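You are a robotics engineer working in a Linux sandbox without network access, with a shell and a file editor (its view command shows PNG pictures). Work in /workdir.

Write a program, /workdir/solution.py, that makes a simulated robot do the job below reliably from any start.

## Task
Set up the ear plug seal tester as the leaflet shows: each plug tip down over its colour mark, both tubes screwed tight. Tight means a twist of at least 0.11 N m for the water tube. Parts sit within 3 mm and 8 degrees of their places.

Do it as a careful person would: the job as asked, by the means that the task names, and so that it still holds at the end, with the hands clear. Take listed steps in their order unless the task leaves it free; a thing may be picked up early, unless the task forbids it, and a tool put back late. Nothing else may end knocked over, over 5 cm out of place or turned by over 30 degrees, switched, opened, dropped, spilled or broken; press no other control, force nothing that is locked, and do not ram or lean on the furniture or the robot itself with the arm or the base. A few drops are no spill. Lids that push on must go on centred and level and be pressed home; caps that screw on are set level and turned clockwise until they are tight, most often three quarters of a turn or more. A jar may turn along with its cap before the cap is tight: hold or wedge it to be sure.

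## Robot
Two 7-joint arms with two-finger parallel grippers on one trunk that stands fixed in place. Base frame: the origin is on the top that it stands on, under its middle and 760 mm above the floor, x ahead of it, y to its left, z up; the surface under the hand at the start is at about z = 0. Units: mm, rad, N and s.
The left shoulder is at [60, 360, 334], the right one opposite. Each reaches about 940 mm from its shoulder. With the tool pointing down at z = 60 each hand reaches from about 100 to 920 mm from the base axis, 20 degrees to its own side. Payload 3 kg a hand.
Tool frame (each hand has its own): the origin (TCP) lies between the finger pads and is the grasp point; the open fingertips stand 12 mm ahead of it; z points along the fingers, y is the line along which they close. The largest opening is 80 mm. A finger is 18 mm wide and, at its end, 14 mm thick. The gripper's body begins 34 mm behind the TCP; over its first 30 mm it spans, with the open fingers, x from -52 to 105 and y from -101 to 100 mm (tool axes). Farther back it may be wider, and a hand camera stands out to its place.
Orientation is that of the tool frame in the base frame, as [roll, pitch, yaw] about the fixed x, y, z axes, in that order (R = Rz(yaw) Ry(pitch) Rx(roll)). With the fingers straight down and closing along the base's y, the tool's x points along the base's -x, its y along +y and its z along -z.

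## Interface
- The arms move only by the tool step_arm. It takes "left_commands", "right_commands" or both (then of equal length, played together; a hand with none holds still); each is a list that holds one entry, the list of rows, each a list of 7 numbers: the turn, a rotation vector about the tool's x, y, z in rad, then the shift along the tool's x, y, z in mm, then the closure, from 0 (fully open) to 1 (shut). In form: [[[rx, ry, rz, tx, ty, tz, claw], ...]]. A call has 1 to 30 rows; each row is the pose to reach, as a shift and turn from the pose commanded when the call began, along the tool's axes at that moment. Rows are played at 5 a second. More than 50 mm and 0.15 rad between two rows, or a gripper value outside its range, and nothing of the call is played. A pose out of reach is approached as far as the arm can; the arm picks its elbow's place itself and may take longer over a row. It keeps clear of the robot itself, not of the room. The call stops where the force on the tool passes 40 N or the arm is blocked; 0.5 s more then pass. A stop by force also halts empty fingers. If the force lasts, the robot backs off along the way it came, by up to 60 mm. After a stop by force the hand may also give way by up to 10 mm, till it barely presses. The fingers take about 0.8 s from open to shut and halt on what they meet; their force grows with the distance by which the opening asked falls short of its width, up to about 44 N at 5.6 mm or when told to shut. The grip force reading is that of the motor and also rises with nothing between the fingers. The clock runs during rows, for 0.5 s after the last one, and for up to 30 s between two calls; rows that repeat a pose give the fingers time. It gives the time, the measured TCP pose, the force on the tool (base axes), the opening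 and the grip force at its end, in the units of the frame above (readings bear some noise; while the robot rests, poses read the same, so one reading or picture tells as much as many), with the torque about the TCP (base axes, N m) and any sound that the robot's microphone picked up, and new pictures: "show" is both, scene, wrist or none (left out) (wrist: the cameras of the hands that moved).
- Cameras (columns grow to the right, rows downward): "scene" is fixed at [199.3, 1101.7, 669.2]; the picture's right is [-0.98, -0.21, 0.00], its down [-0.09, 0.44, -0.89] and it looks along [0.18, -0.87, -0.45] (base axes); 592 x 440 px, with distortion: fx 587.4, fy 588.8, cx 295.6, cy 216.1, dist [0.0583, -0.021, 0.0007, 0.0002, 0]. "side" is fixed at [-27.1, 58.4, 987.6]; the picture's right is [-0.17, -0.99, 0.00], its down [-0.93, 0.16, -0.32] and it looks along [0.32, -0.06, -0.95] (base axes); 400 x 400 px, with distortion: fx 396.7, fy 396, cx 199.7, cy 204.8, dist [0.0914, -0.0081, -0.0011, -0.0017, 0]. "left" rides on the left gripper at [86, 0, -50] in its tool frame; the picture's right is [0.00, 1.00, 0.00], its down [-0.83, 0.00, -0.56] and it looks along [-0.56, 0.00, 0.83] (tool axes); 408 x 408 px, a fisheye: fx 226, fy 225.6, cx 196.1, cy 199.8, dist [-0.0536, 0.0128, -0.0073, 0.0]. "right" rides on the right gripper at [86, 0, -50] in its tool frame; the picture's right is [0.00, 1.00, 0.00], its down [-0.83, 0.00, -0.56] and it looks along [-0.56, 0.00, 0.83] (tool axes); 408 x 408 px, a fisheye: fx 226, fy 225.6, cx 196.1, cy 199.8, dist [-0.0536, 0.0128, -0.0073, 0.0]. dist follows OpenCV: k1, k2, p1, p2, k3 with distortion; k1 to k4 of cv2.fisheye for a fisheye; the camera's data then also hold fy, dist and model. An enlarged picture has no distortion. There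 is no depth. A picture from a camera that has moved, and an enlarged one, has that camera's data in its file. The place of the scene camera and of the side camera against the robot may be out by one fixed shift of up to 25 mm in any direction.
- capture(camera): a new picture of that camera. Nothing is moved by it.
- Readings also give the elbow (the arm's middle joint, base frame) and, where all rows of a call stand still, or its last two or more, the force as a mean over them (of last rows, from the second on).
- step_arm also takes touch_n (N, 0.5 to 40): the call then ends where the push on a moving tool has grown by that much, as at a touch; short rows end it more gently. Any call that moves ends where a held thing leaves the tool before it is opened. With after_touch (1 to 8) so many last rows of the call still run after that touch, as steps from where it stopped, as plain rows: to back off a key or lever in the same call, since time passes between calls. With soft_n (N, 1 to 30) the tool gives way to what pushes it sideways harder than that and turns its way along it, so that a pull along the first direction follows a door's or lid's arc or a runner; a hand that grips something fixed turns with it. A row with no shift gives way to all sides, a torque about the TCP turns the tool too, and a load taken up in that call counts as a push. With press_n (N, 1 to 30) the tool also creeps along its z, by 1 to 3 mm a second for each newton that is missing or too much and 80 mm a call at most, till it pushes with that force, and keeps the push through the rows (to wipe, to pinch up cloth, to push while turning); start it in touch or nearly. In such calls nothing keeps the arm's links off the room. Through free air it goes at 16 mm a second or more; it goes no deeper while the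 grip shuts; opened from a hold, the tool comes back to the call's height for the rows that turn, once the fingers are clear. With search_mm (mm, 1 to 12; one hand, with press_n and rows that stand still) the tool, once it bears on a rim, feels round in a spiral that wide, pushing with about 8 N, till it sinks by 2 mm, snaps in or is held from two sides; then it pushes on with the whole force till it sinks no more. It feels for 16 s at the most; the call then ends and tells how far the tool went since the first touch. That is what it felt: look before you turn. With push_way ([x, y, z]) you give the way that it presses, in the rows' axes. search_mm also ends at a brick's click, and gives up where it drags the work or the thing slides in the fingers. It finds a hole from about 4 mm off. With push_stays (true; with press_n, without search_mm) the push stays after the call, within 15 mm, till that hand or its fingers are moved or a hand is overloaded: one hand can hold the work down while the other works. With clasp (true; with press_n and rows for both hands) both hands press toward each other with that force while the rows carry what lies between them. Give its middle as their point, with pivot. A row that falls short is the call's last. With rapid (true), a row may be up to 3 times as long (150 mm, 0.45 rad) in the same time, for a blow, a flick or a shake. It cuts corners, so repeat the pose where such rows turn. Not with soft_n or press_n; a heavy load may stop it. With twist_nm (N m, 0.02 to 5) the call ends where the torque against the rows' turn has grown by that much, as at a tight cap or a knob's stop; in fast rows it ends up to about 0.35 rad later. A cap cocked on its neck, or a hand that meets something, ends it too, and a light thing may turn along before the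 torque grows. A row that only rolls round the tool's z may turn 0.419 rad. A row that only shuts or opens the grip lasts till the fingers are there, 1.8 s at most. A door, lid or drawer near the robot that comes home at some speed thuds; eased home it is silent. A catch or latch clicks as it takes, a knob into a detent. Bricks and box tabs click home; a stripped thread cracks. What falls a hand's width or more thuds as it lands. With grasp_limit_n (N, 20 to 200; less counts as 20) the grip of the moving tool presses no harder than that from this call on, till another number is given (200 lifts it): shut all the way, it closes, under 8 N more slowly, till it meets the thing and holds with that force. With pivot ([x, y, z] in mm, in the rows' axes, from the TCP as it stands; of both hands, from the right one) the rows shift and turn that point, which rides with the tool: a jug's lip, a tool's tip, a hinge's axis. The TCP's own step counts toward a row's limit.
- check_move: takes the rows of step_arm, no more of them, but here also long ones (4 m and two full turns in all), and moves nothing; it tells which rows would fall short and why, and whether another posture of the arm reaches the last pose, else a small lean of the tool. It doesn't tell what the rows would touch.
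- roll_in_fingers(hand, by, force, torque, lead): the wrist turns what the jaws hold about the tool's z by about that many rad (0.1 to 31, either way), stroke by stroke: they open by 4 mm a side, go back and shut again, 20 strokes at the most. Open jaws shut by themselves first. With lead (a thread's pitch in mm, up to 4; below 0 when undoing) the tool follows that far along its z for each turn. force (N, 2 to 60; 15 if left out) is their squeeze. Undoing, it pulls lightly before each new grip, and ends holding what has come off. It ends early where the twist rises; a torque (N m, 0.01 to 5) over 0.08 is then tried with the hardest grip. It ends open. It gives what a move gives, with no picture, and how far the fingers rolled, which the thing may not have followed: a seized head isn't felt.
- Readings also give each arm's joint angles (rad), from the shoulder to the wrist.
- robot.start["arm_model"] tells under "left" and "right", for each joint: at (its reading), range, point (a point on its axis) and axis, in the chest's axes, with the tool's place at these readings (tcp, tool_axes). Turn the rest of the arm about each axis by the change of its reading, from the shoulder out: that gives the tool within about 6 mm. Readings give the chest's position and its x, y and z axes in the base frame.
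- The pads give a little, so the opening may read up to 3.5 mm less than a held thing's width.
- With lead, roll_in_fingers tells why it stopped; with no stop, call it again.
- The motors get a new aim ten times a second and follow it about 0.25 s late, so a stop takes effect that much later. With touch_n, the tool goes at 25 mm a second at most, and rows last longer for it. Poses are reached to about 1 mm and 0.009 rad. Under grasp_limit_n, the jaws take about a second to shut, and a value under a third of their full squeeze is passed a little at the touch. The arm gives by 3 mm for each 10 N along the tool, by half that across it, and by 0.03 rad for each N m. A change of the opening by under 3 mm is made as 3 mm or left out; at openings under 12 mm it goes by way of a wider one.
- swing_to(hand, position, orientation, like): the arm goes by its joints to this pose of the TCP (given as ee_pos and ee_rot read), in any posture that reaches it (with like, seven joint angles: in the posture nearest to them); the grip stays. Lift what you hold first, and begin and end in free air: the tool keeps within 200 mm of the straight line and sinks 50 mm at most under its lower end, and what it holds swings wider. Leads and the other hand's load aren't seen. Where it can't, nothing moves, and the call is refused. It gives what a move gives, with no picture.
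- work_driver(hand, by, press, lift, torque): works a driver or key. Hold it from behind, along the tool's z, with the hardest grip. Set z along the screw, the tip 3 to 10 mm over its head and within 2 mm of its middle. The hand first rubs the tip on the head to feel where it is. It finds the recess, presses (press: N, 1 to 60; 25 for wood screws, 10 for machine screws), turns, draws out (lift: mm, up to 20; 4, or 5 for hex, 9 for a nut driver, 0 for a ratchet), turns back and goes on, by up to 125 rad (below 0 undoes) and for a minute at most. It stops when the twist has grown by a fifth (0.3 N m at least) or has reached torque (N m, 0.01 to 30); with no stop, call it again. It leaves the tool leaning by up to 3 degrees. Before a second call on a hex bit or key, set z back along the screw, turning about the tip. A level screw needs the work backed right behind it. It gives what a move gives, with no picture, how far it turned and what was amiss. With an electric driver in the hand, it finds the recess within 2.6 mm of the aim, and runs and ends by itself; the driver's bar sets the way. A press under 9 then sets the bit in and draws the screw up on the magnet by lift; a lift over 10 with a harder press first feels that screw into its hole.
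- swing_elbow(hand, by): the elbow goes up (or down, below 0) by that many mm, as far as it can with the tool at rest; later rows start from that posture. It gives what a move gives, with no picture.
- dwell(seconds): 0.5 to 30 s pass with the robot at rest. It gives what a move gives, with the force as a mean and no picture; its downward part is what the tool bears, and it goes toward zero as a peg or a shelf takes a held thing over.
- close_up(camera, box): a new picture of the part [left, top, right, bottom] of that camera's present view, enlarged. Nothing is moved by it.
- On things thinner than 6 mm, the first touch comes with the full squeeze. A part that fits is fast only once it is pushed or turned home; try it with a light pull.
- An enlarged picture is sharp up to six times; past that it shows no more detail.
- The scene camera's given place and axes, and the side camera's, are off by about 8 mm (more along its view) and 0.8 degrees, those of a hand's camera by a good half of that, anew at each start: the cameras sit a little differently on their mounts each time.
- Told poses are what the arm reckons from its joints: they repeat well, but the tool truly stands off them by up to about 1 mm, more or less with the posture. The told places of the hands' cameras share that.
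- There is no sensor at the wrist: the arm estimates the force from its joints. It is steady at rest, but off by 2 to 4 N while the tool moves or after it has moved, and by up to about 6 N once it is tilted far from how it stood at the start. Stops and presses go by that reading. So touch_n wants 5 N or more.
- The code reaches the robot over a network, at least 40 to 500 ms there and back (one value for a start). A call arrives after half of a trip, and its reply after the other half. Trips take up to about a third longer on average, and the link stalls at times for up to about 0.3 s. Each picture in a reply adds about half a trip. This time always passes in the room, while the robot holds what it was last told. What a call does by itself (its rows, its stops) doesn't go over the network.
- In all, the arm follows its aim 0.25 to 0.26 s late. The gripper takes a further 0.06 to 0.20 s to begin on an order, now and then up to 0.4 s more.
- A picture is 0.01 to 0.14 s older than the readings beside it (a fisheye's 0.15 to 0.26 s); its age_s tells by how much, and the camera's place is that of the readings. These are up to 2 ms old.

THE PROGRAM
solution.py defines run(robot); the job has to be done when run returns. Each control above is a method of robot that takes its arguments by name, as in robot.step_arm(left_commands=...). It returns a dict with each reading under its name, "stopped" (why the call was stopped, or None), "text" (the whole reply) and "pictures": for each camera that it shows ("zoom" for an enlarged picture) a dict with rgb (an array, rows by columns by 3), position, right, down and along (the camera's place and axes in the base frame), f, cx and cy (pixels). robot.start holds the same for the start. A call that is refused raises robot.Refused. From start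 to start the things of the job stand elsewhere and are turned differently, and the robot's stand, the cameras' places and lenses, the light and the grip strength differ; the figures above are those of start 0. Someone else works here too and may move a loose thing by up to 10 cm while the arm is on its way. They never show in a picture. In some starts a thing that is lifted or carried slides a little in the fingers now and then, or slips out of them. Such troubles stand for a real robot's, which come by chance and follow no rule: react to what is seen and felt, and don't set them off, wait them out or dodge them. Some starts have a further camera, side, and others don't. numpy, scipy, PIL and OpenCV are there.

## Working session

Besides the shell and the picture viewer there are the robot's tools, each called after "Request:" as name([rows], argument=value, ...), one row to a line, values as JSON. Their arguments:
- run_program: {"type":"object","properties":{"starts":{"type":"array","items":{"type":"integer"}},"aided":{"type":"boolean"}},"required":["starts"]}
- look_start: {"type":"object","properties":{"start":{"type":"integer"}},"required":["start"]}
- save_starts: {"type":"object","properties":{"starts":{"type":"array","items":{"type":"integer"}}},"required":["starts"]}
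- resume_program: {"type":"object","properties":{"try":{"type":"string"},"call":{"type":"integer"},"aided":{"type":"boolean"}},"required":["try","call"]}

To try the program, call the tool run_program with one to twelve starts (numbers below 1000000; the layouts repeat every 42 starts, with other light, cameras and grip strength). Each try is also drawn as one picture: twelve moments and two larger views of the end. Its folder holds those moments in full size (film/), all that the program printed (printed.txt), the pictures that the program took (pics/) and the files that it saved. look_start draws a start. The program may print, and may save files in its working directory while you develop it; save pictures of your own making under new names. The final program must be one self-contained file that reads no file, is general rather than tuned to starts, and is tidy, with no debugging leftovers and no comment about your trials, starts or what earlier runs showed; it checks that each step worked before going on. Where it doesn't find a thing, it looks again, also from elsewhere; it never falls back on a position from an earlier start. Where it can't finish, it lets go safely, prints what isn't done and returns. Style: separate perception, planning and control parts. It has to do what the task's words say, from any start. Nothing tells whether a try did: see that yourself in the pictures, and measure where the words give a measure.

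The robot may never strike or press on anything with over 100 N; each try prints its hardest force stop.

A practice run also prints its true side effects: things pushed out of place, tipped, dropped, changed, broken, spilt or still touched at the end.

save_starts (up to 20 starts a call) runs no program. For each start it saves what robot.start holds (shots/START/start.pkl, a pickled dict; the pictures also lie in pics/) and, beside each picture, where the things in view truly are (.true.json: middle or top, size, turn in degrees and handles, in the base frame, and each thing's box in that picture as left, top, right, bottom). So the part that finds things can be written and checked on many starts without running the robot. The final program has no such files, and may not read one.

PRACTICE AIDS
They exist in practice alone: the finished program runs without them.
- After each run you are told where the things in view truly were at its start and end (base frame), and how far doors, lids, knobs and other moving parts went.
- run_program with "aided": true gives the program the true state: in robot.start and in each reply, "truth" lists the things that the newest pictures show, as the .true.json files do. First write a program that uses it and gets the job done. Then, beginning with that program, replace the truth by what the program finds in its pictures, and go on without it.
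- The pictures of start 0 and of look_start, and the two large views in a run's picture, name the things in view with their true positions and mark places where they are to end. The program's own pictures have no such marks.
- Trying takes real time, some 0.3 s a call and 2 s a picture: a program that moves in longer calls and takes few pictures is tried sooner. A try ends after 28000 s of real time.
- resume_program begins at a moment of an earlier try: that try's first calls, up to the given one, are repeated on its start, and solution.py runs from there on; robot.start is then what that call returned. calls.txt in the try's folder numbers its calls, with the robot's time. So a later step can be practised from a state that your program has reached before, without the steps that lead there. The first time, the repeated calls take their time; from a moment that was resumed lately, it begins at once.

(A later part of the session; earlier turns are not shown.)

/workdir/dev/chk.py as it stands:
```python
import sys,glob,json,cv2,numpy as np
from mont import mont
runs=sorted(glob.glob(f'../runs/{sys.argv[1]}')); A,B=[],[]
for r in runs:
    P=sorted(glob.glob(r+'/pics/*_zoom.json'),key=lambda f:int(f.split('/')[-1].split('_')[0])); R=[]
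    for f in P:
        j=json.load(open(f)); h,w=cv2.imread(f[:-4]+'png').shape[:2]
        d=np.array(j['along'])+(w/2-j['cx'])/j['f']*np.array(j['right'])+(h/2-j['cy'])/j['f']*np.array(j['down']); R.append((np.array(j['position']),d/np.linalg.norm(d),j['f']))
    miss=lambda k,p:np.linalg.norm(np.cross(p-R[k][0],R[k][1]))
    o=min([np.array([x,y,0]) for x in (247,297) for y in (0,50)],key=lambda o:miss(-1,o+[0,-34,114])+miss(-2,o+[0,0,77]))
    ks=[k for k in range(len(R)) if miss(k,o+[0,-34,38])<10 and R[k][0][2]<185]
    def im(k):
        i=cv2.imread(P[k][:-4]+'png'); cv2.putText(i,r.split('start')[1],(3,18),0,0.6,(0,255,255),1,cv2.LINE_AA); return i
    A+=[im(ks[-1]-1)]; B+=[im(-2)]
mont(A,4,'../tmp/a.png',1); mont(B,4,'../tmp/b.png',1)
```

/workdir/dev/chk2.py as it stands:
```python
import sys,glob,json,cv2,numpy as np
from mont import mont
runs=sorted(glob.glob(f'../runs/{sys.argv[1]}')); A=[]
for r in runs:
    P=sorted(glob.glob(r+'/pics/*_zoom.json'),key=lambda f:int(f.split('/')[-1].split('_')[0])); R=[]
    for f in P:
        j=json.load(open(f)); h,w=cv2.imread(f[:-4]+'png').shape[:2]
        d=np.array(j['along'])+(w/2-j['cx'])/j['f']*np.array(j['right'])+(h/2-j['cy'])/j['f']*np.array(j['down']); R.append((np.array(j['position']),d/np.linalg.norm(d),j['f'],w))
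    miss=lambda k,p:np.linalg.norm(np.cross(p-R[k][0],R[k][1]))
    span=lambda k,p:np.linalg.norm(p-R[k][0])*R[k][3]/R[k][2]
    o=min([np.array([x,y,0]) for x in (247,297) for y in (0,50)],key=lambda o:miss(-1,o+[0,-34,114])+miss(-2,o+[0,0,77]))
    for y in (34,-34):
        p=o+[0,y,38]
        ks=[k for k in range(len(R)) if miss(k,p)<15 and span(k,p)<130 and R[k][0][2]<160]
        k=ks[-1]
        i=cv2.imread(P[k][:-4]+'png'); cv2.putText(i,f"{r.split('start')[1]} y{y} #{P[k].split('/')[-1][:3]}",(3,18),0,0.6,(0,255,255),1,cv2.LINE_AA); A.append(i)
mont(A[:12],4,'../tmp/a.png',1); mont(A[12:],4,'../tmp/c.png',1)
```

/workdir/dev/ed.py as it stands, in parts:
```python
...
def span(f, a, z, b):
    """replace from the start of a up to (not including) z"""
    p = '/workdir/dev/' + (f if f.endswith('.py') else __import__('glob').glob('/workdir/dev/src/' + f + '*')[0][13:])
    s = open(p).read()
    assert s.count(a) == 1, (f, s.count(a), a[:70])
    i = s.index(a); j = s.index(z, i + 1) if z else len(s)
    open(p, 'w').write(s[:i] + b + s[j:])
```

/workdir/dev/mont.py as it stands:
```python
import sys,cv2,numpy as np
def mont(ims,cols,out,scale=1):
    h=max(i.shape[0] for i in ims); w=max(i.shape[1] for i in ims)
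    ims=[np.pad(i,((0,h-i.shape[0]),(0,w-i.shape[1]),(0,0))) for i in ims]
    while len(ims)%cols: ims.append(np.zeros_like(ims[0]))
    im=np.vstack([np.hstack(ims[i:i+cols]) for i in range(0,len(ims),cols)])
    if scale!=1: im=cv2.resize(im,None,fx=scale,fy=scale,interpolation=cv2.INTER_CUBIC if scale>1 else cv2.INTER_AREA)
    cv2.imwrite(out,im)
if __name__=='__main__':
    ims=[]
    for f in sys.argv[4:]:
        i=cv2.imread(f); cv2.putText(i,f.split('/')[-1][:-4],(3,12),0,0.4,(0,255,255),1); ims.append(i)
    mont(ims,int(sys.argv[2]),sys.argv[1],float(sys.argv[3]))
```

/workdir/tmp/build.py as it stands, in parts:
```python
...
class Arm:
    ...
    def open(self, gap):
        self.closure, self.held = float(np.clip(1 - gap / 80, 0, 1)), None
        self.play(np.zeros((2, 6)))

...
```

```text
The water tube bore twists of 0.24 and 0.48 N m.
The tester is set up.

start 657317: the program ran to its end; ended at 770 s after 465 calls; force stops 0; side effects: none; picture: runs/043_start657317/film.png
truly, at the start (base frame, mm): tester deck middle [331.0, 344.0, 19.0], turned 0.0 degrees; drip cup middle [221.0, 182.0, 29.0], turned -167.0 degrees; model ear canal middle [428.0, -33.0, 24.0], turned -101.0 degrees; test ear plug middle [219.0, -282.0, 24.0], turned -19.0 degrees; drip cup middle [213.0, 41.0, 29.0], turned 91.0 degrees; model ear canal middle [191.0, -77.0, 15.0], turned -67.0 degrees; test ear plug middle [211.0, -18.0, 24.0], turned -158.0 degrees; water tube middle [335.0, -134.0, 46.0], turned 27.0 degrees; water tube middle [436.0, -308.0, 46.0], turned -7.0 degrees; tester leaflet middle [560.0, 135.0, 133.0], turned -90.0 degrees; ear plug case lid middle [653.0, -137.0, 28.0], turned to 26.0 degrees (shut 0.0, open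 170.0); ear plug case middle [655.0, -136.0, 8.0], turned -73.0 degrees; usb plug middle [540.0, -426.0, 47.0], turned -154.0 degrees; laptop power plug middle [463.0, -468.0, 78.0], turned -154.0 degrees; three-flange ear plug middle [709.0, -181.0, 6.0], turned 68.0 degrees; right mouse button middle [448.0, -404.0, 25.0], slid to -0.0 (shut 0.0, open 1.0)
truly, at the end (base frame, mm): tester deck middle [297.0, 0.0, 77.0], turned 90.0 degrees; drip cup middle [297.0, -34.0, 38.0], turned 163.0 degrees; model ear canal middle [297.0, 34.0, 82.0], turned -131.0 degrees; test ear plug middle [297.0, 34.0, 95.0], turned -49.0 degrees; drip cup middle [296.0, 34.0, 38.0], turned 76.0 degrees; model ear canal middle [297.0, -34.0, 82.0], turned -22.0 degrees; test ear plug middle [297.0, -34.0, 95.0], turned 155.0 degrees; water tube middle [297.0, -34.0, 114.0], turned -47.0 degrees; water tube middle [297.0, 34.0, 114.0], turned 38.0 degrees; camera swivel arm middle [306.0, -585.0, 383.0], turned to -0.0 degrees (shut -90.0, open 90.0); camera head middle [303.0, -596.0, 386.0], turned to -0.0 degrees (shut -45.0, open 45.0); pocket camera middle [300.0, -601.0, 334.0], turned -112.0 degrees; mobile phone middle [253.0, -655.0, 324.0], turned -112.0 degrees; table tripod middle [301.0, -578.0, 182.0], turned -90.0 degrees
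truly, parts that move: ear plug case lid turns from 0 (shut) to 170 (open) degrees: 26 at the start, 26 to 26 on the way, 26 at the end; right mouse button slides from 0 (shut) to 1 (open) mm: -0 at the start, -0 to -0 on the way, -0 at the end; camera swivel arm turns from -90 (shut) to 90 (open) degrees: -0 at the start, -0 to -0 on the way, -0 at the end; camera head turns from -45 (shut) to 45 (open) degrees: -0 at the start, -0 to -0 on the way, -0 at the end; mouse wheel turns from 0 (shut) to 360 (open) degrees: -0 at the start, -0 to -0 on the way, -0 at the end; left mouse button slides from 0 (shut) to 1 (open) mm: -0 at the start, -0 to -0 on the way, -0 at the end; slash key slides from 0 (shut) to 1 (open) mm: -0 at the start, -0 to -0 on the way, -0 at the end
The water tube bore twists of 0.18 and 0.23 N m.
Setback: the water tube is no longer where it was.
The water tube bore twists of 0.18 and 0.26 N m.
The tester is set up.

start 960698: the program ran to its end; ended at 838 s after 457 calls; force stops 0; side effects: none; picture: runs/043_start960698/film.png
truly, at the start (base frame, mm): tester deck middle [355.0, 230.0, 24.0], turned -126.0 degrees; drip cup middle [213.0, 289.0, 29.0], turned -66.0 degrees; model ear canal middle [375.0, 19.0, 24.0], turned -16.0 degrees; test ear plug middle [440.0, -260.0, 24.0], turned 125.0 degrees; drip cup middle [230.0, 154.0, 29.0], turned 168.0 degrees; model ear canal middle [321.0, -346.0, 24.0], turned -96.0 degrees; test ear plug middle [199.0, 58.0, 15.0], turned -66.0 degrees; water tube middle [371.0, -221.0, 46.0], turned 125.0 degrees; water tube middle [249.0, -318.0, 46.0], turned -73.0 degrees; tester leaflet middle [560.0, 135.0, 133.0], turned -90.0 degrees; ear plug case lid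 middle [653.0, -137.0, 28.0], turned to 26.0 degrees (shut 0.0, open 170.0); ear plug case middle [656.0, -136.0, 8.0], turned -73.0 degrees; usb plug middle [540.0, -426.0, 47.0], turned -154.0 degrees; laptop power plug middle [463.0, -468.0, 78.0], turned -154.0 degrees; right mouse button middle [448.0, -404.0, 25.0], slid to -0.0 (shut 0.0, open 1.0); computer mouse middle [474.0, -401.0, 17.0], turned -141.0 degrees
truly, at the end (base frame, mm): tester deck middle [297.0, 0.0, 77.0], turned -91.0 degrees; drip cup middle [298.0, -34.0, 38.0], turned -142.0 degrees; model ear canal middle [297.0, -34.0, 82.0], turned -1.0 degrees; test ear plug middle [298.0, 33.0, 95.0], turned 111.0 degrees; drip cup middle [297.0, 35.0, 38.0], turned 33.0 degrees; model ear canal middle [298.0, 34.0, 82.0], turned -80.0 degrees; test ear plug middle [297.0, -34.0, 95.0], turned -125.0 degrees; water tube middle [298.0, 34.0, 114.0], turned 109.0 degrees; water tube middle [297.0, -34.0, 114.0], turned -45.0 degrees; camera swivel arm middle [306.0, -585.0, 383.0], turned to -0.0 degrees (shut -90.0, open 90.0); camera head middle [303.0, -595.0, 386.0], turned to -0.0 degrees (shut -45.0, open 45.0); pocket camera middle [300.0, -601.0, 334.0], turned -112.0 degrees; mobile phone middle [253.0, -654.0, 324.0], turned -112.0 degrees; table tripod middle [301.0, -577.0, 182.0], turned -90.0 degrees
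truly, parts that move: ear plug case lid turns from 0 (shut) to 170 (open) degrees: 26 at the start, 26 to 26 on the way, 26 at the end; right mouse button slides from 0 (shut) to 1 (open) mm: -0 at the start, -0 to -0 on the way, -0 at the end; camera swivel arm turns from -90 (shut) to 90 (open) degrees: -0 at the start, -0 to -0 on the way, -0 at the end; camera head turns from -45 (shut) to 45 (open) degrees: -0 at the start, -0 to -0 on the way, -0 at the end; mouse wheel turns from 0 (shut) to 360 (open) degrees: -0 at the start, -0 to -0 on the way, -0 at the end; left mouse button slides from 0 (shut) to 1 (open) mm: -0 at the start, -0 to -0 on the way, -0 at the end; laptop power button slides from 0 (shut) to 1 (open) mm: -0 at the start, -0 to -0 on the way, -0 at the end; right key slides from 0 (shut) to 1 (open) mm: -0 at the start, -0 to -0 on the way, -0 at the end
The water tube bore twists of 0.20 and 0.39 N m.
The water tube bore twists of 0.45 and 0.43 N m.
The tester is set up.

start 909202: the program ran to its end; ended at 1124 s after 770 calls; force stops 0; side effects: none; picture: runs/043_start909202/film.png
truly, at the start (base frame, mm): tester deck middle [381.0, 253.0, 27.0], turned 119.0 degrees; drip cup middle [217.0, 263.0, 29.0], turned 9.0 degrees; model ear canal middle [412.0, 81.0, 24.0], turned -99.0 degrees; test ear plug middle [332.0, -363.0, 15.0], turned -141.0 degrees; drip cup middle [282.0, 390.0, 18.0], turned 177.0 degrees; model ear canal middle [413.0, -289.0, 24.0], turned -27.0 degrees; test ear plug middle [339.0, -322.0, 24.0], turned -60.0 degrees; water tube middle [490.0, -221.0, 37.0], turned 64.0 degrees; water tube middle [289.0, -314.0, 46.0], turned 166.0 degrees; tester leaflet middle [560.0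, 135.0, 133.0], turned -90.0 degrees; ear plug case lid middle [653.0, -137.0, 28.0], turned to 26.0 degrees (shut 0.0, open 170.0); ear plug case middle [656.0, -136.0, 8.0], turned -73.0 degrees; usb plug middle [540.0, -426.0, 47.0], turned -154.0 degrees; three-flange ear plug middle [709.0, -181.0, 6.0], turned 68.0 degrees; right mouse button middle [448.0, -404.0, 25.0], slid to -0.0 (shut 0.0, open 1.0); laptop power plug middle [463.0, -468.0, 78.0], turned -154.0 degrees
truly, at the end (base frame, mm): tester deck middle [297.0, 0.0, 77.0], turned 89.0 degrees; drip cup middle [297.0, 34.0, 38.0], turned -67.0 degrees; model ear canal middle [297.0, -34.0, 82.0], turned -24.0 degrees; test ear plug middle [298.0, 34.0, 95.0], turned -146.0 degrees; drip cup middle [297.0, -35.0, 38.0], turned -165.0 degrees; model ear canal middle [298.0, 34.0, 82.0], turned -13.0 degrees; test ear plug middle [297.0, -34.0, 95.0], turned -109.0 degrees; water tube middle [298.0, 34.0, 114.0], turned 81.0 degrees; water tube middle [297.0, -34.0, 114.0], turned -180.0 degrees; camera swivel arm middle [306.0, -585.0, 383.0], turned to -0.0 degrees (shut -90.0, open 90.0); camera head middle [303.0, -595.0, 386.0], turned to -0.0 degrees (shut -45.0, open 45.0); pocket camera middle [300.0, -601.0, 334.0], turned -112.0 degrees; camera record button middle [317.0, -600.0, 316.0], slid to -0.0 (shut 0.0, open 1.0); camera power button middle [312.0, -613.0, 316.0], slid to -0.0 (shut 0.0, open 1.0); small camera plug middle [327.0, -612.0, 299.0], turned -112.0 degrees; mobile phone middle [253.0, -654.0, 324.0], turned -112.0 degrees
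truly, parts that move: ear plug case lid turns from 0 (shut) to 170 (open) degrees: 26 at the start, 26 to 26 on the way, 26 at the end; right mouse button slides from 0 (shut) to 1 (open) mm: -0 at the start, -0 to -0 on the way, -0 at the end; camera swivel arm turns from -90 (shut) to 90 (open) degrees: -0 at the start, -0 to -0 on the way, -0 at the end; camera head turns from -45 (shut) to 45 (open) degrees: -0 at the start, -0 to -0 on the way, -0 at the end; camera record button slides from 0 (shut) to 1 (open) mm: -0 at the start, -0 to -0 on the way, -0 at the end; camera power button slides from 0 (shut) to 1 (open) mm: -0 at the start, -0 to -0 on the way, -0 at the end; mouse wheel turns from 0 (shut) to 360 (open) degrees: -0 at the start, -0 to -0 on the way, -0 at the end; left mouse button slides from 0 (shut) to 1 (open) mm: -0 at the start, -0 to -0 on the way, -0 at the end
Setback: the drip cup is no longer where it was.
Setback: the black plug is no longer where it was.
Setback: the black plug is no longer where it was.
The water tube bore twists of 0.27 and 0.18 N m.
The water tube bore twists of 0.18 and 0.43 N m.
The tester is set up.

start 139422: the program ran to its end; ended at 1067 s after 654 calls; force stops 0; side effects: none; picture: runs/043_start139422/film.png
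truly, at the start (base frame, mm): tester deck middle [354.0, 296.0, 25.0], turned 79.0 degrees; drip cup middle [192.0, 145.0, 25.0], turned 55.0 degrees; model ear canal middle [428.0, -4.0, 24.0], turned -32.0 degrees; test ear plug middle [252.0, -83.0, 24.0], turned -13.0 degrees; drip cup middle [158.0, 262.0, 18.0], turned -92.0 degrees; model ear canal middle [437.0, -193.0, 24.0], turned -157.0 degrees; test ear plug middle [398.0, -228.0, 24.0], turned 72.0 degrees; water tube middle [358.0, -92.0, 46.0], turned -20.0 degrees; water tube middle [124.0, -121.0, 18.0], turned -106.0 degrees; tester leaflet middle [560.0, 185.0, 133.0], turned -90.0 degrees; ear plug case lid middle [653.0, -87.0, 28.0], turned to 26.0 degrees (shut 0.0, open 170.0); usb plug middle [540.0, -376.0, 47.0], turned -154.0 degrees; ear plug case middle [656.0, -86.0, 8.0], turned -73.0 degrees; three-flange ear plug middle [709.0, -131.0, 6.0], turned 68.0 degrees; ballpoint pen middle [690.0, -331.0, 5.0], turned 3.0 degrees; right key middle [552.0, -431.0, 58.0], slid to -0.0 (shut 0.0, open 1.0)
truly, at the end (base frame, mm): tester deck middle [297.0, 50.0, 77.0], turned 89.0 degrees; drip cup middle [298.0, 84.0, 38.0], turned -8.0 degrees; model ear canal middle [297.0, 16.0, 82.0], turned -77.0 degrees; test ear plug middle [298.0, 84.0, 95.0], turned 20.0 degrees; drip cup middle [297.0, 16.0, 38.0], turned 133.0 degrees; model ear canal middle [298.0, 84.0, 82.0], turned 158.0 degrees; test ear plug middle [296.0, 16.0, 95.0], turned 26.0 degrees; water tube middle [297.0, 84.0, 114.0], turned -6.0 degrees; water tube middle [297.0, 16.0, 114.0], turned 89.0 degrees; camera swivel arm middle [306.0, -535.0, 383.0], turned to -0.0 degrees (shut -90.0, open 90.0); camera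 head middle [303.0, -545.0, 386.0], turned to -0.0 degrees (shut -45.0, open 45.0); pocket camera middle [300.0, -551.0, 334.0], turned -112.0 degrees; mobile phone middle [253.0, -604.0, 324.0], turned -112.0 degrees; table tripod middle [301.0, -527.0, 182.0], turned -90.0 degrees
truly, parts that move: ear plug case lid turns from 0 (shut) to 170 (open) degrees: 26 at the start, 26 to 26 on the way, 26 at the end; right key slides from 0 (shut) to 1 (open) mm: -0 at the start, -0 to -0 on the way, -0 at the end; camera swivel arm turns from -90 (shut) to 90 (open) degrees: -0 at the start, -0 to -0 on the way, -0 at the end; camera head turns from -45 (shut) to 45 (open) degrees: -0 at the start, -0 to -0 on the way, -0 at the end; right mouse button slides from 0 (shut) to 1 (open) mm: -0 at the start, -0 to -0 on the way, -0 at the end; mouse wheel turns from 0 (shut) to 360 (open) degrees: -0 at the start, -0 to -0 on the way, -0 at the end; left mouse button slides from 0 (shut) to 1 (open) mm: -0 at the start, -0 to -0 on the way, -0 at the end
The water tube bore twists of 0.38 and 0.30 N m.
The water tube bore twists of 0.32 and 0.23 N m.
The tester is set up.

start 211281: the program ran to its end; ended at 1120 s after 738 calls; force stops 0; side effects: none; picture: runs/043_start211281/film.png
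truly, at the start (base frame, mm): tester deck middle [381.0, 230.0, 27.0], turned -90.0 degrees; drip cup middle [223.0, 279.0, 29.0], turned 28.0 degrees; model ear canal middle [371.0, -137.0, 24.0], turned -88.0 degrees; test ear plug middle [256.0, -317.0, 24.0], turned -173.0 degrees; drip cup middle [251.0, 198.0, 29.0], turned -73.0 degrees; model ear canal middle [211.0, -97.0, 24.0], turned 106.0 degrees; test ear plug middle [351.0, -269.0, 24.0], turned 93.0 degrees; water tube middle [397.0, 39.0, 46.0], turned 71.0 degrees; water tube middle [300.0, -308.0, 46.0], turned -172.0 degrees; usb plug middle [540.0, -426.0, 47.0], turned -154.0 degrees; right key middle [552.0, -481.0, 58.0], slid to -0.0 (shut 0.0, open 1.0); laptop power plug middle [463.0, -468.0, 78.0], turned -154.0 degrees; enter key middle [521.0, -502.0, 71.0], slid to -0.0 (shut 0.0, open 1.0); esc key middle [540.0, -499.0, 64.0], slid to -0.0 (shut 0.0, open 1.0); slash key middle [502.0, -505.0, 78.0], slid to -0.0 (shut 0.0, open 1.0); down key middle [560.0, -498.0, 58.0], slid to -0.0 (shut 0.0, open 1.0)
truly, at the end (base frame, mm): tester deck middle [297.0, 0.0, 77.0], turned -90.0 degrees; drip cup middle [297.0, -34.0, 38.0], turned -76.0 degrees; model ear canal middle [297.0, 34.0, 82.0], turned -25.0 degrees; test ear plug middle [297.0, 33.0, 95.0], turned -98.0 degrees; drip cup middle [297.0, 34.0, 38.0], turned 106.0 degrees; model ear canal middle [297.0, -34.0, 82.0], turned -179.0 degrees; test ear plug middle [298.0, -34.0, 95.0], turned 19.0 degrees; water tube middle [297.0, -34.0, 114.0], turned 73.0 degrees; water tube middle [297.0, 34.0, 114.0], turned 180.0 degrees; camera swivel arm middle [306.0, -585.0, 383.0], turned to -0.0 degrees (shut -90.0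, open 90.0); camera head middle [303.0, -596.0, 386.0], turned to -0.0 degrees (shut -45.0, open 45.0); pocket camera middle [300.0, -601.0, 334.0], turned -112.0 degrees; mobile phone middle [253.0, -655.0, 324.0], turned -112.0 degrees; table tripod middle [301.0, -578.0, 182.0], turned -90.0 degrees
truly, parts that move: right key slides from 0 (shut) to 1 (open) mm: -0 at the start, -0 to -0 on the way, -0 at the end; enter key slides from 0 (shut) to 1 (open) mm: -0 at the start, -0 to -0 on the way, -0 at the end; esc key slides from 0 (shut) to 1 (open) mm: -0 at the start, -0 to -0 on the way, -0 at the end; slash key slides from 0 (shut) to 1 (open) mm: -0 at the start, -0 to -0 on the way, -0 at the end; down key slides from 0 (shut) to 1 (open) mm: -0 at the start, -0 to -0 on the way, -0 at the end; laptop lid turns from 0 (shut) to 135 (open) degrees: 113.5 at the start, 113.5 to 113.5 on the way, 113.5 at the end; camera swivel arm turns from -90 (shut) to 90 (open) degrees: -0 at the start, -0 to -0 on the way, -0 at the end; camera head turns from -45 (shut) to 45 (open) degrees: -0 at the start, -0 to -0 on the way, -0 at the end
Setback: the yellow plug is no longer where it was.
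Setback: the yellow plug is no longer where it was.
Setback: the water tube slipped out of the fingers.
Setback: the water tube is no longer where it was.
The water tube bore twists of 0.18 and 0.27 N m.
The water tube bore twists of 0.36 and 0.38 N m.
The tester is set up.
```

```bash
cd /workdir/dev; python3 chk.py '043_*'; cp ../tmp/b.png ../tmp/end043.png; python3 chk2.py '043_*'; cp ../tmp/a.png ../tmp/cups043_1.png; cp ../tmp/c.png ../tmp/cups043_2.png; cd ../runs; cat 04[23]_*/printed.txt | grep Setback | sort | uniq -c; echo tries with setbacks: $(grep -l Setback 04[23]_*/printed.txt | wc -l); grep -l slipped 04[23]_*/printed.txt; cat 04[23]_*/printed.txt | grep -o '0\.[0-9]*' | sort | sed -n '1p;$p'; head -c 500 043_start681218/calls.txt; echo; grep -il "thud\|crack" 04[23]_*/calls.txt; cmp /workdir/solution.py 043_start211281/solution.py && cmp /workdir/solution.py 042_start266005/solution.py && echo same file; grep -n "#" /workdir/solution.py | grep -v "=====" ; grep -n "print(" /workdir/solution.py
```

```text
      1 Setback: the arm fell short.
      1 Setback: the arm found no clear way.
      2 Setback: the black plug is no longer where it was.
      1 Setback: the deck slipped out of the fingers.
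      5 Setback: the drip cup is no longer where it was.
      2 Setback: the drip cup slipped out of the fingers.
      1 Setback: the fingers missed the drip cup.
      3 Setback: the water tube is no longer where it was.
      3 Setback: the water tube slipped out of the fingers.
      2 Setback: the yellow plug is no longer where it was.
tries with setbacks: 12
042_start266005/printed.txt
042_start604074/printed.txt
042_start690759/printed.txt
042_start878808/printed.txt
043_start211281/printed.txt
043_start681218/printed.txt
0.18
0.71
1 1.3 s step_arm
2 3.3 s step_arm
3 6.2 s swing_to
4 7.8 s swing_to
5 9.2 s step_arm
6 9.4 s close_up
7 11.9 s swing_to
8 13.2 s step_arm
9 13.5 s close_up
10 16.0 s swing_to
11 17.5 s step_arm
12 17.8 s close_up
13 20.2 s swing_to
14 21.6 s step_arm
15 21.9 s close_up
16 25.4 s swing_to
17 27.4 s swing_to
18 28.7 s step_arm
19 29.0 s close_up
20 31.5 s swing_to
21 32.9 s step_arm
22 33.1 s close_up
23 35.9 s swing_to
24 37.4 s step_arm
25 37.6 s close_up
26 41.5 s swing_to
27 42.9 s step_arm
28
same file
18:# Geometry
171:# The parts of the tester
333:# Perception
836:# Planning
1360:# Control
1363:TIGHT = 0.11  # N m that a water tube has to bear
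1364:SNUG = 0.2  # growth of the torque, in N m, that ends a stroke
1365:PROOF_STEPS, PROOF_TURN = 8, 0.08  # the most steps of one proof of tightness, and the turn of each
1366:MOST_TRIES = 16  # moves and setbacks for one seat
1367:SEARCH_CENTRE = (280.0, 20.0)  # where the cameras begin to look for the stand
1368:# Camera places round the stand, as x, y and yaw for the left hand; those of the right hand are mirrored.
1913:                print(f"The water tube bore twists of {twists[-2]:.2f} and {twists[-1]:.2f} N m.")
2021:                print(f"Setback: {setback}.")
2031:                print(f"The {arm.side} arm is not at rest: {setback}.")
2033:        print(f"Not fitted: {undone}." if undone else "The tester is set up.")Traceback (most recent call last):
  File "/workdir/dev/chk2.py", line 15, in <module>
    k=ks[-1]
      ~~^^^^
IndexError: list index out of range
```

View /workdir/tmp/end043.png

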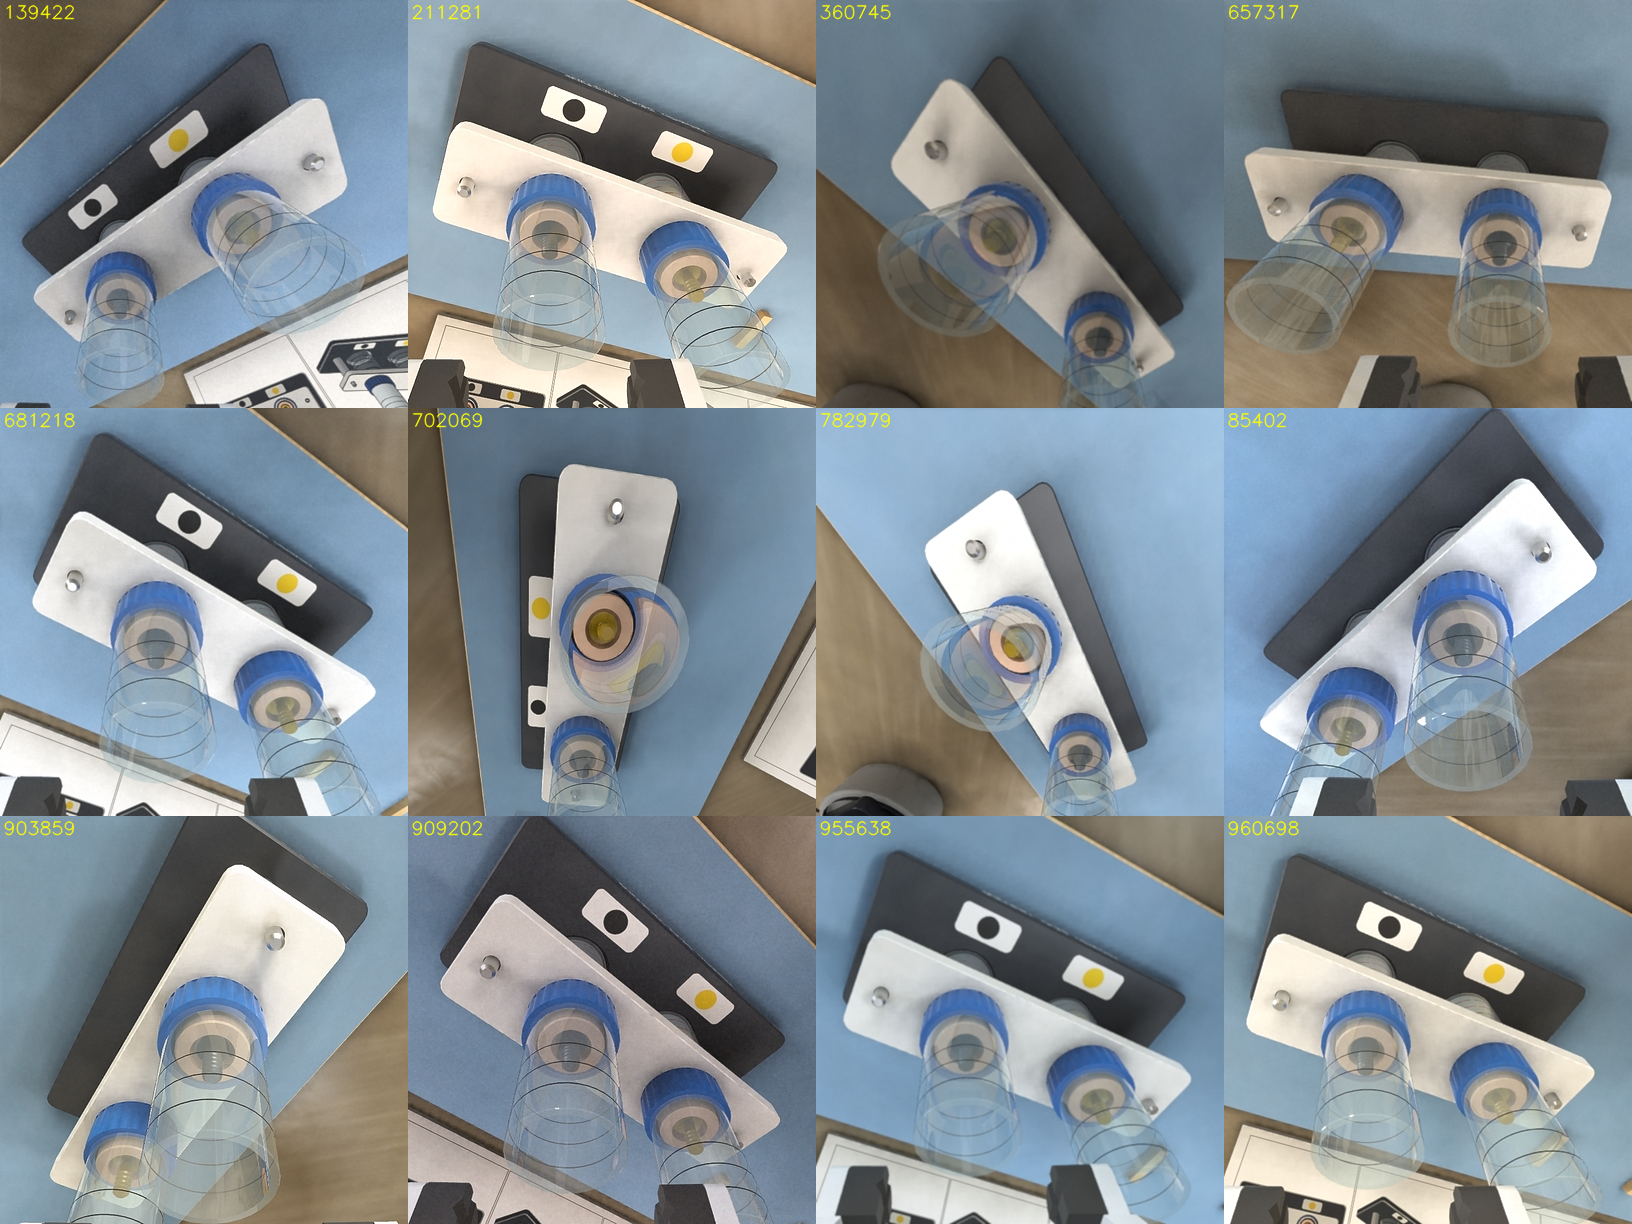

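View /workdir/tmp/cups043_1.png

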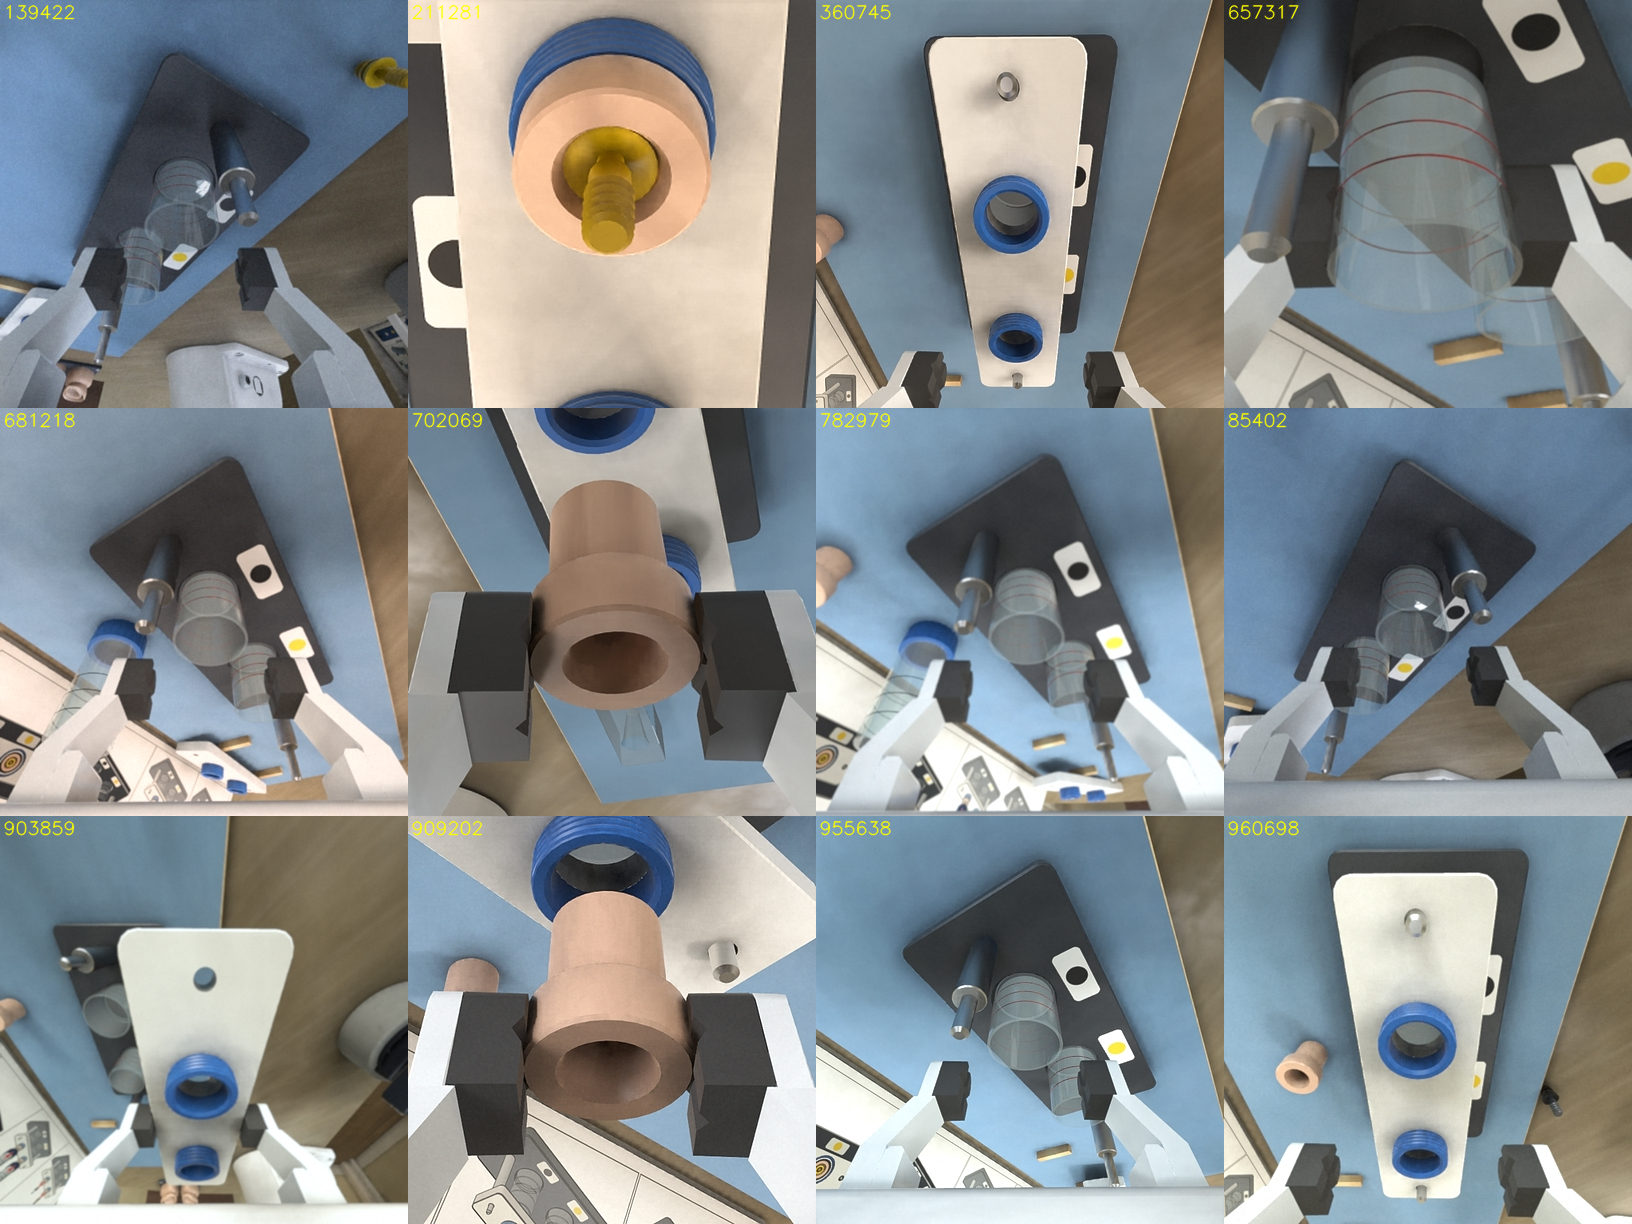

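View /workdir/tmp/cups043_2.png

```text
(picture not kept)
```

```bash
cd /workdir/dev; rm -f ../tmp/a.png ../tmp/c.png; python3 - <<'E'
s=open('chk2.py').read()
i=s.index("    o=min("); j=s.index("\n",i)
s=s[:i]+"    o=np.array({'782979':[247,50,0],'681218':[247,50,0],'139422':[297,50,0]}.get(r.split('start')[1],[297,0,0]))"+s[j:]
s=s.replace("        k=ks[-1]\n","        if not ks:\n            ks=[min((k for k in range(len(R)) if R[k][0][2]<185 and span(k,p)<150),key=lambda k:miss(k,p))]; print('nearest',r,y,miss(ks[0],p),span(ks[0],p),R[ks[0]][0])\n        k=ks[-1]\n")
open('chk3.py','w').write(s)
E
python3 chk3.py '043_*' && cp ../tmp/a.png ../tmp/cups043_a.png && cp ../tmp/c.png ../tmp/cups043_b.png && echo done
```

```text
done
```

View /workdir/tmp/cups043_a.png

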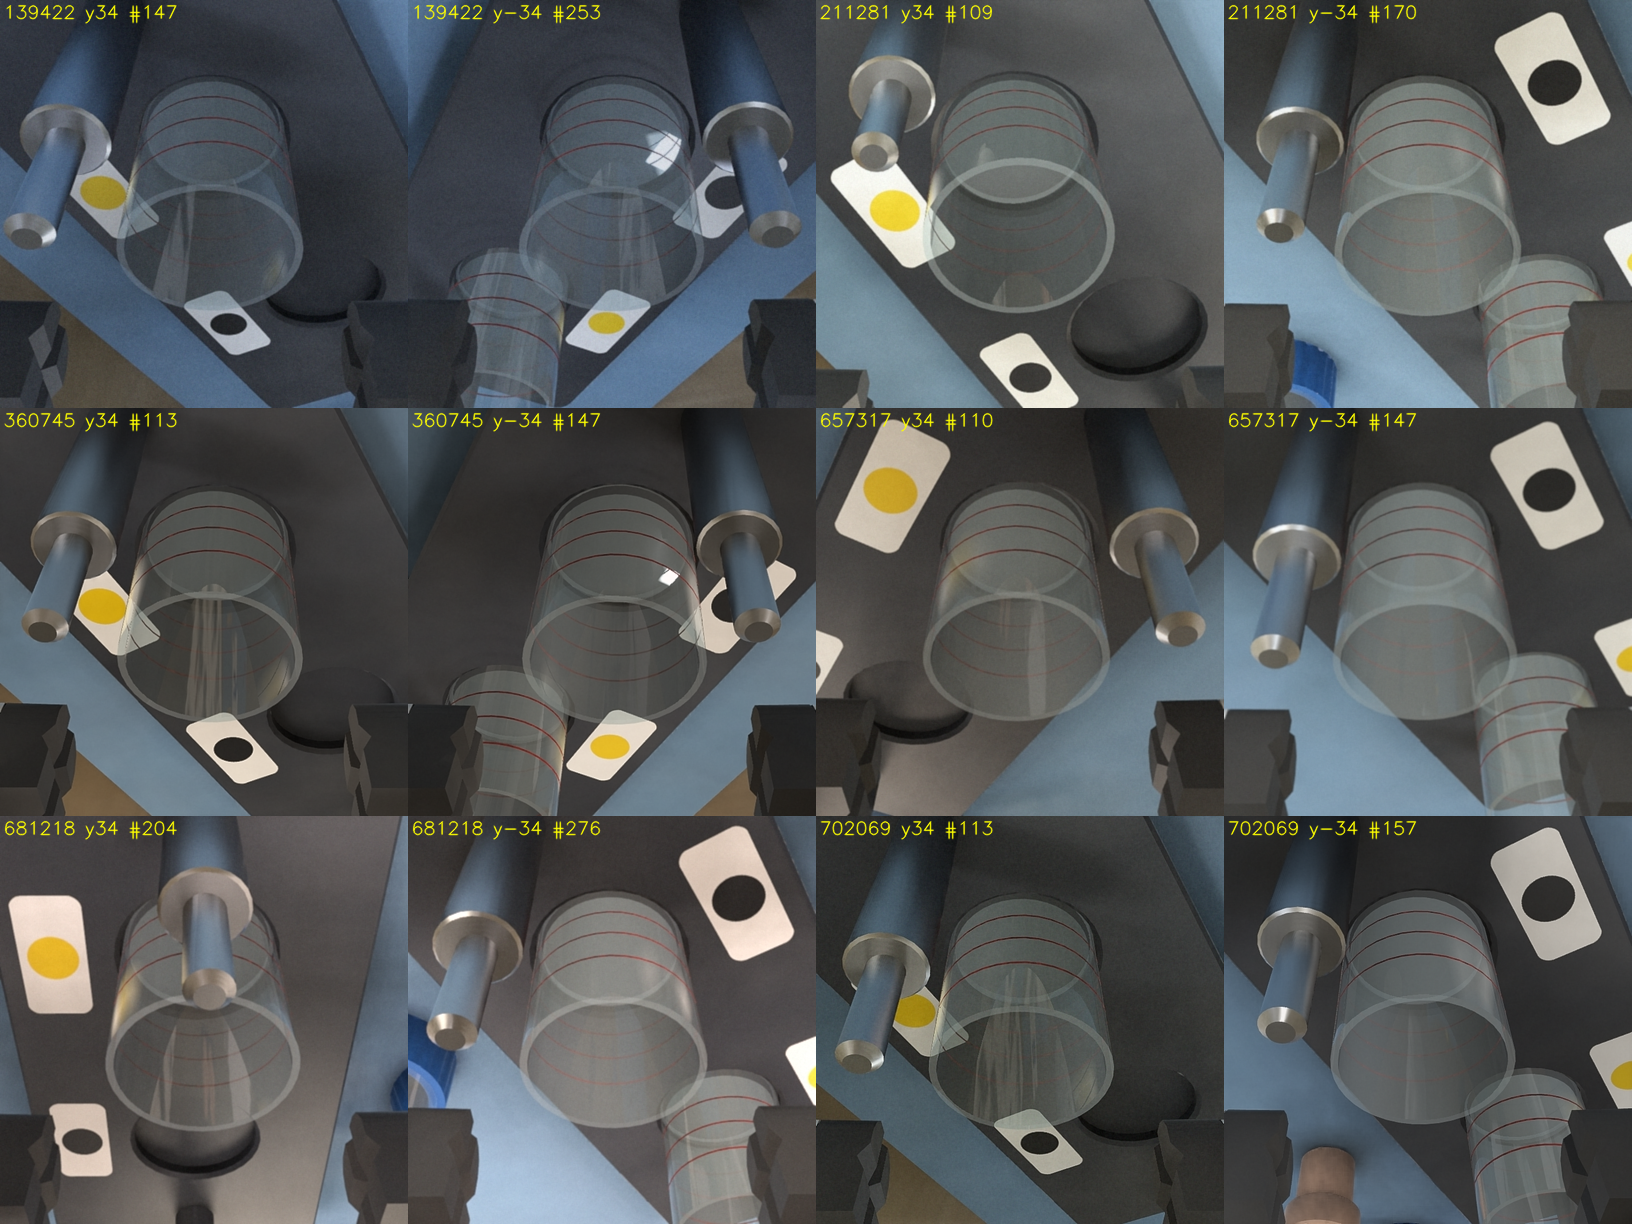

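View /workdir/tmp/cups043_b.png

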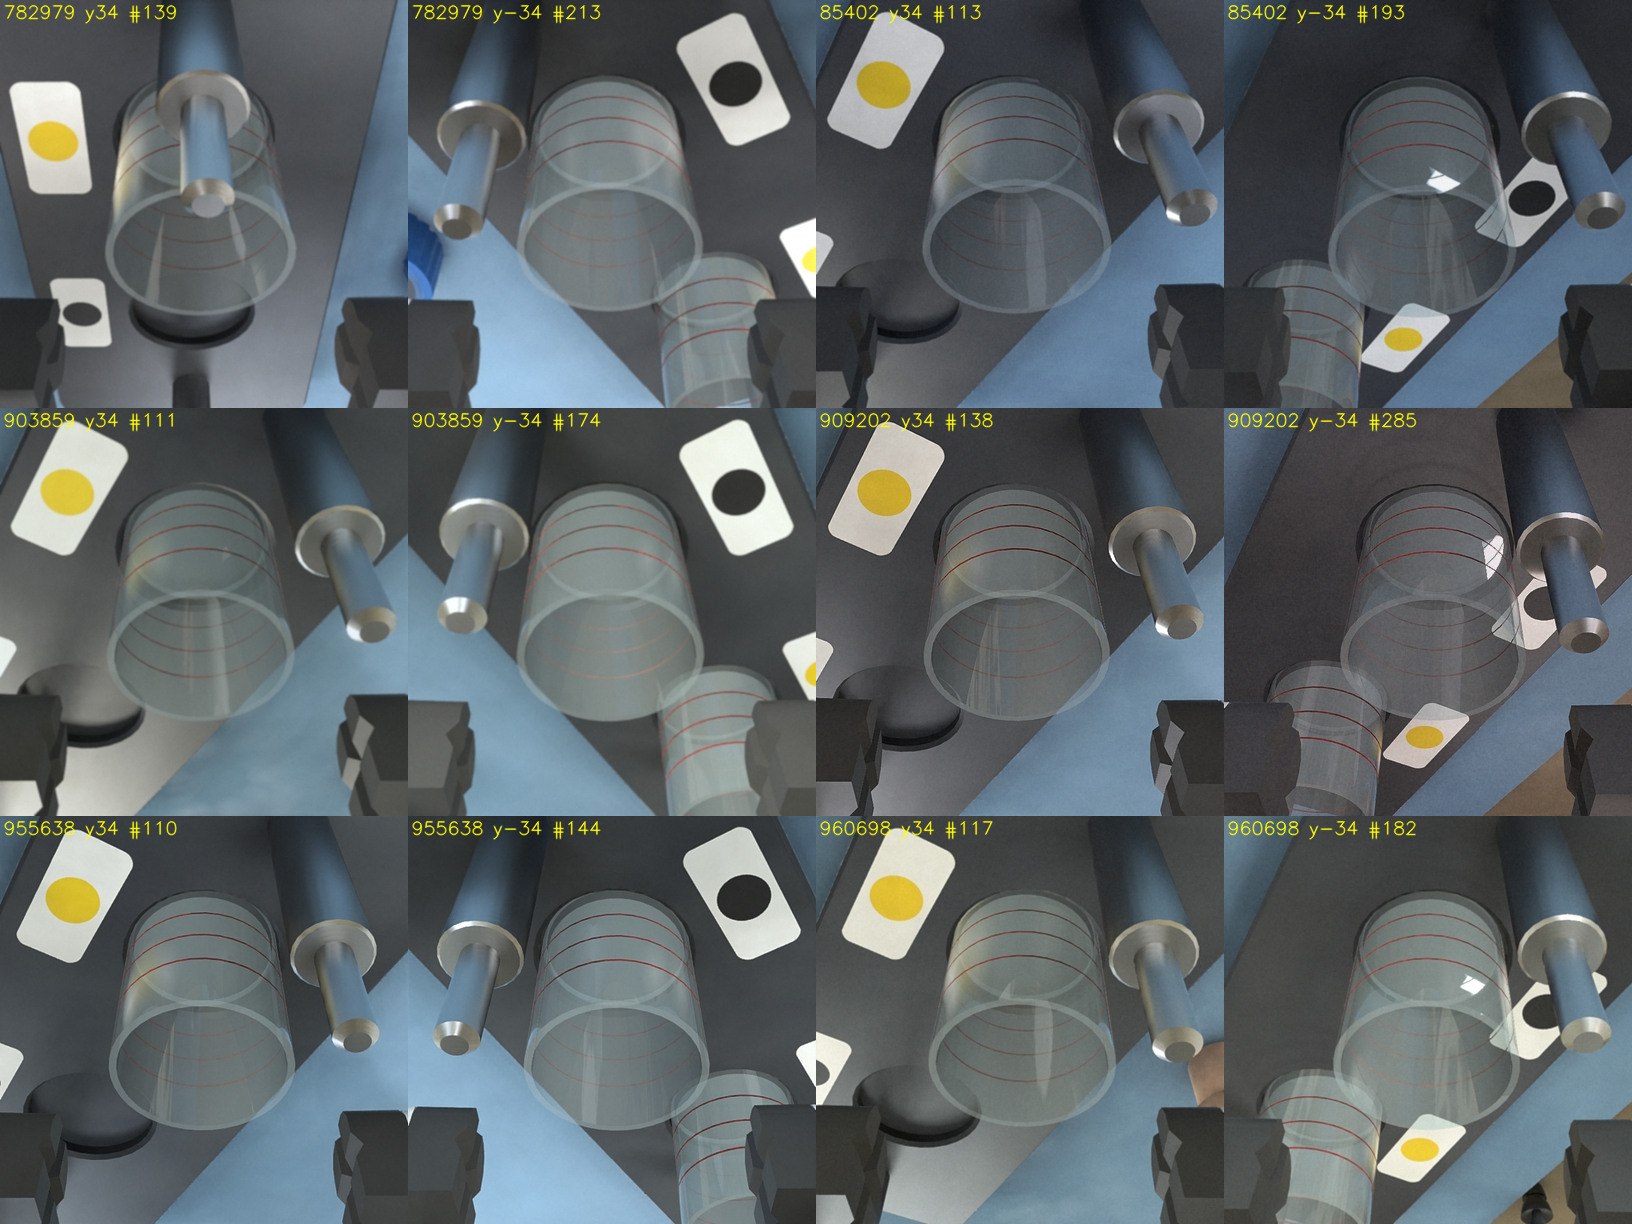

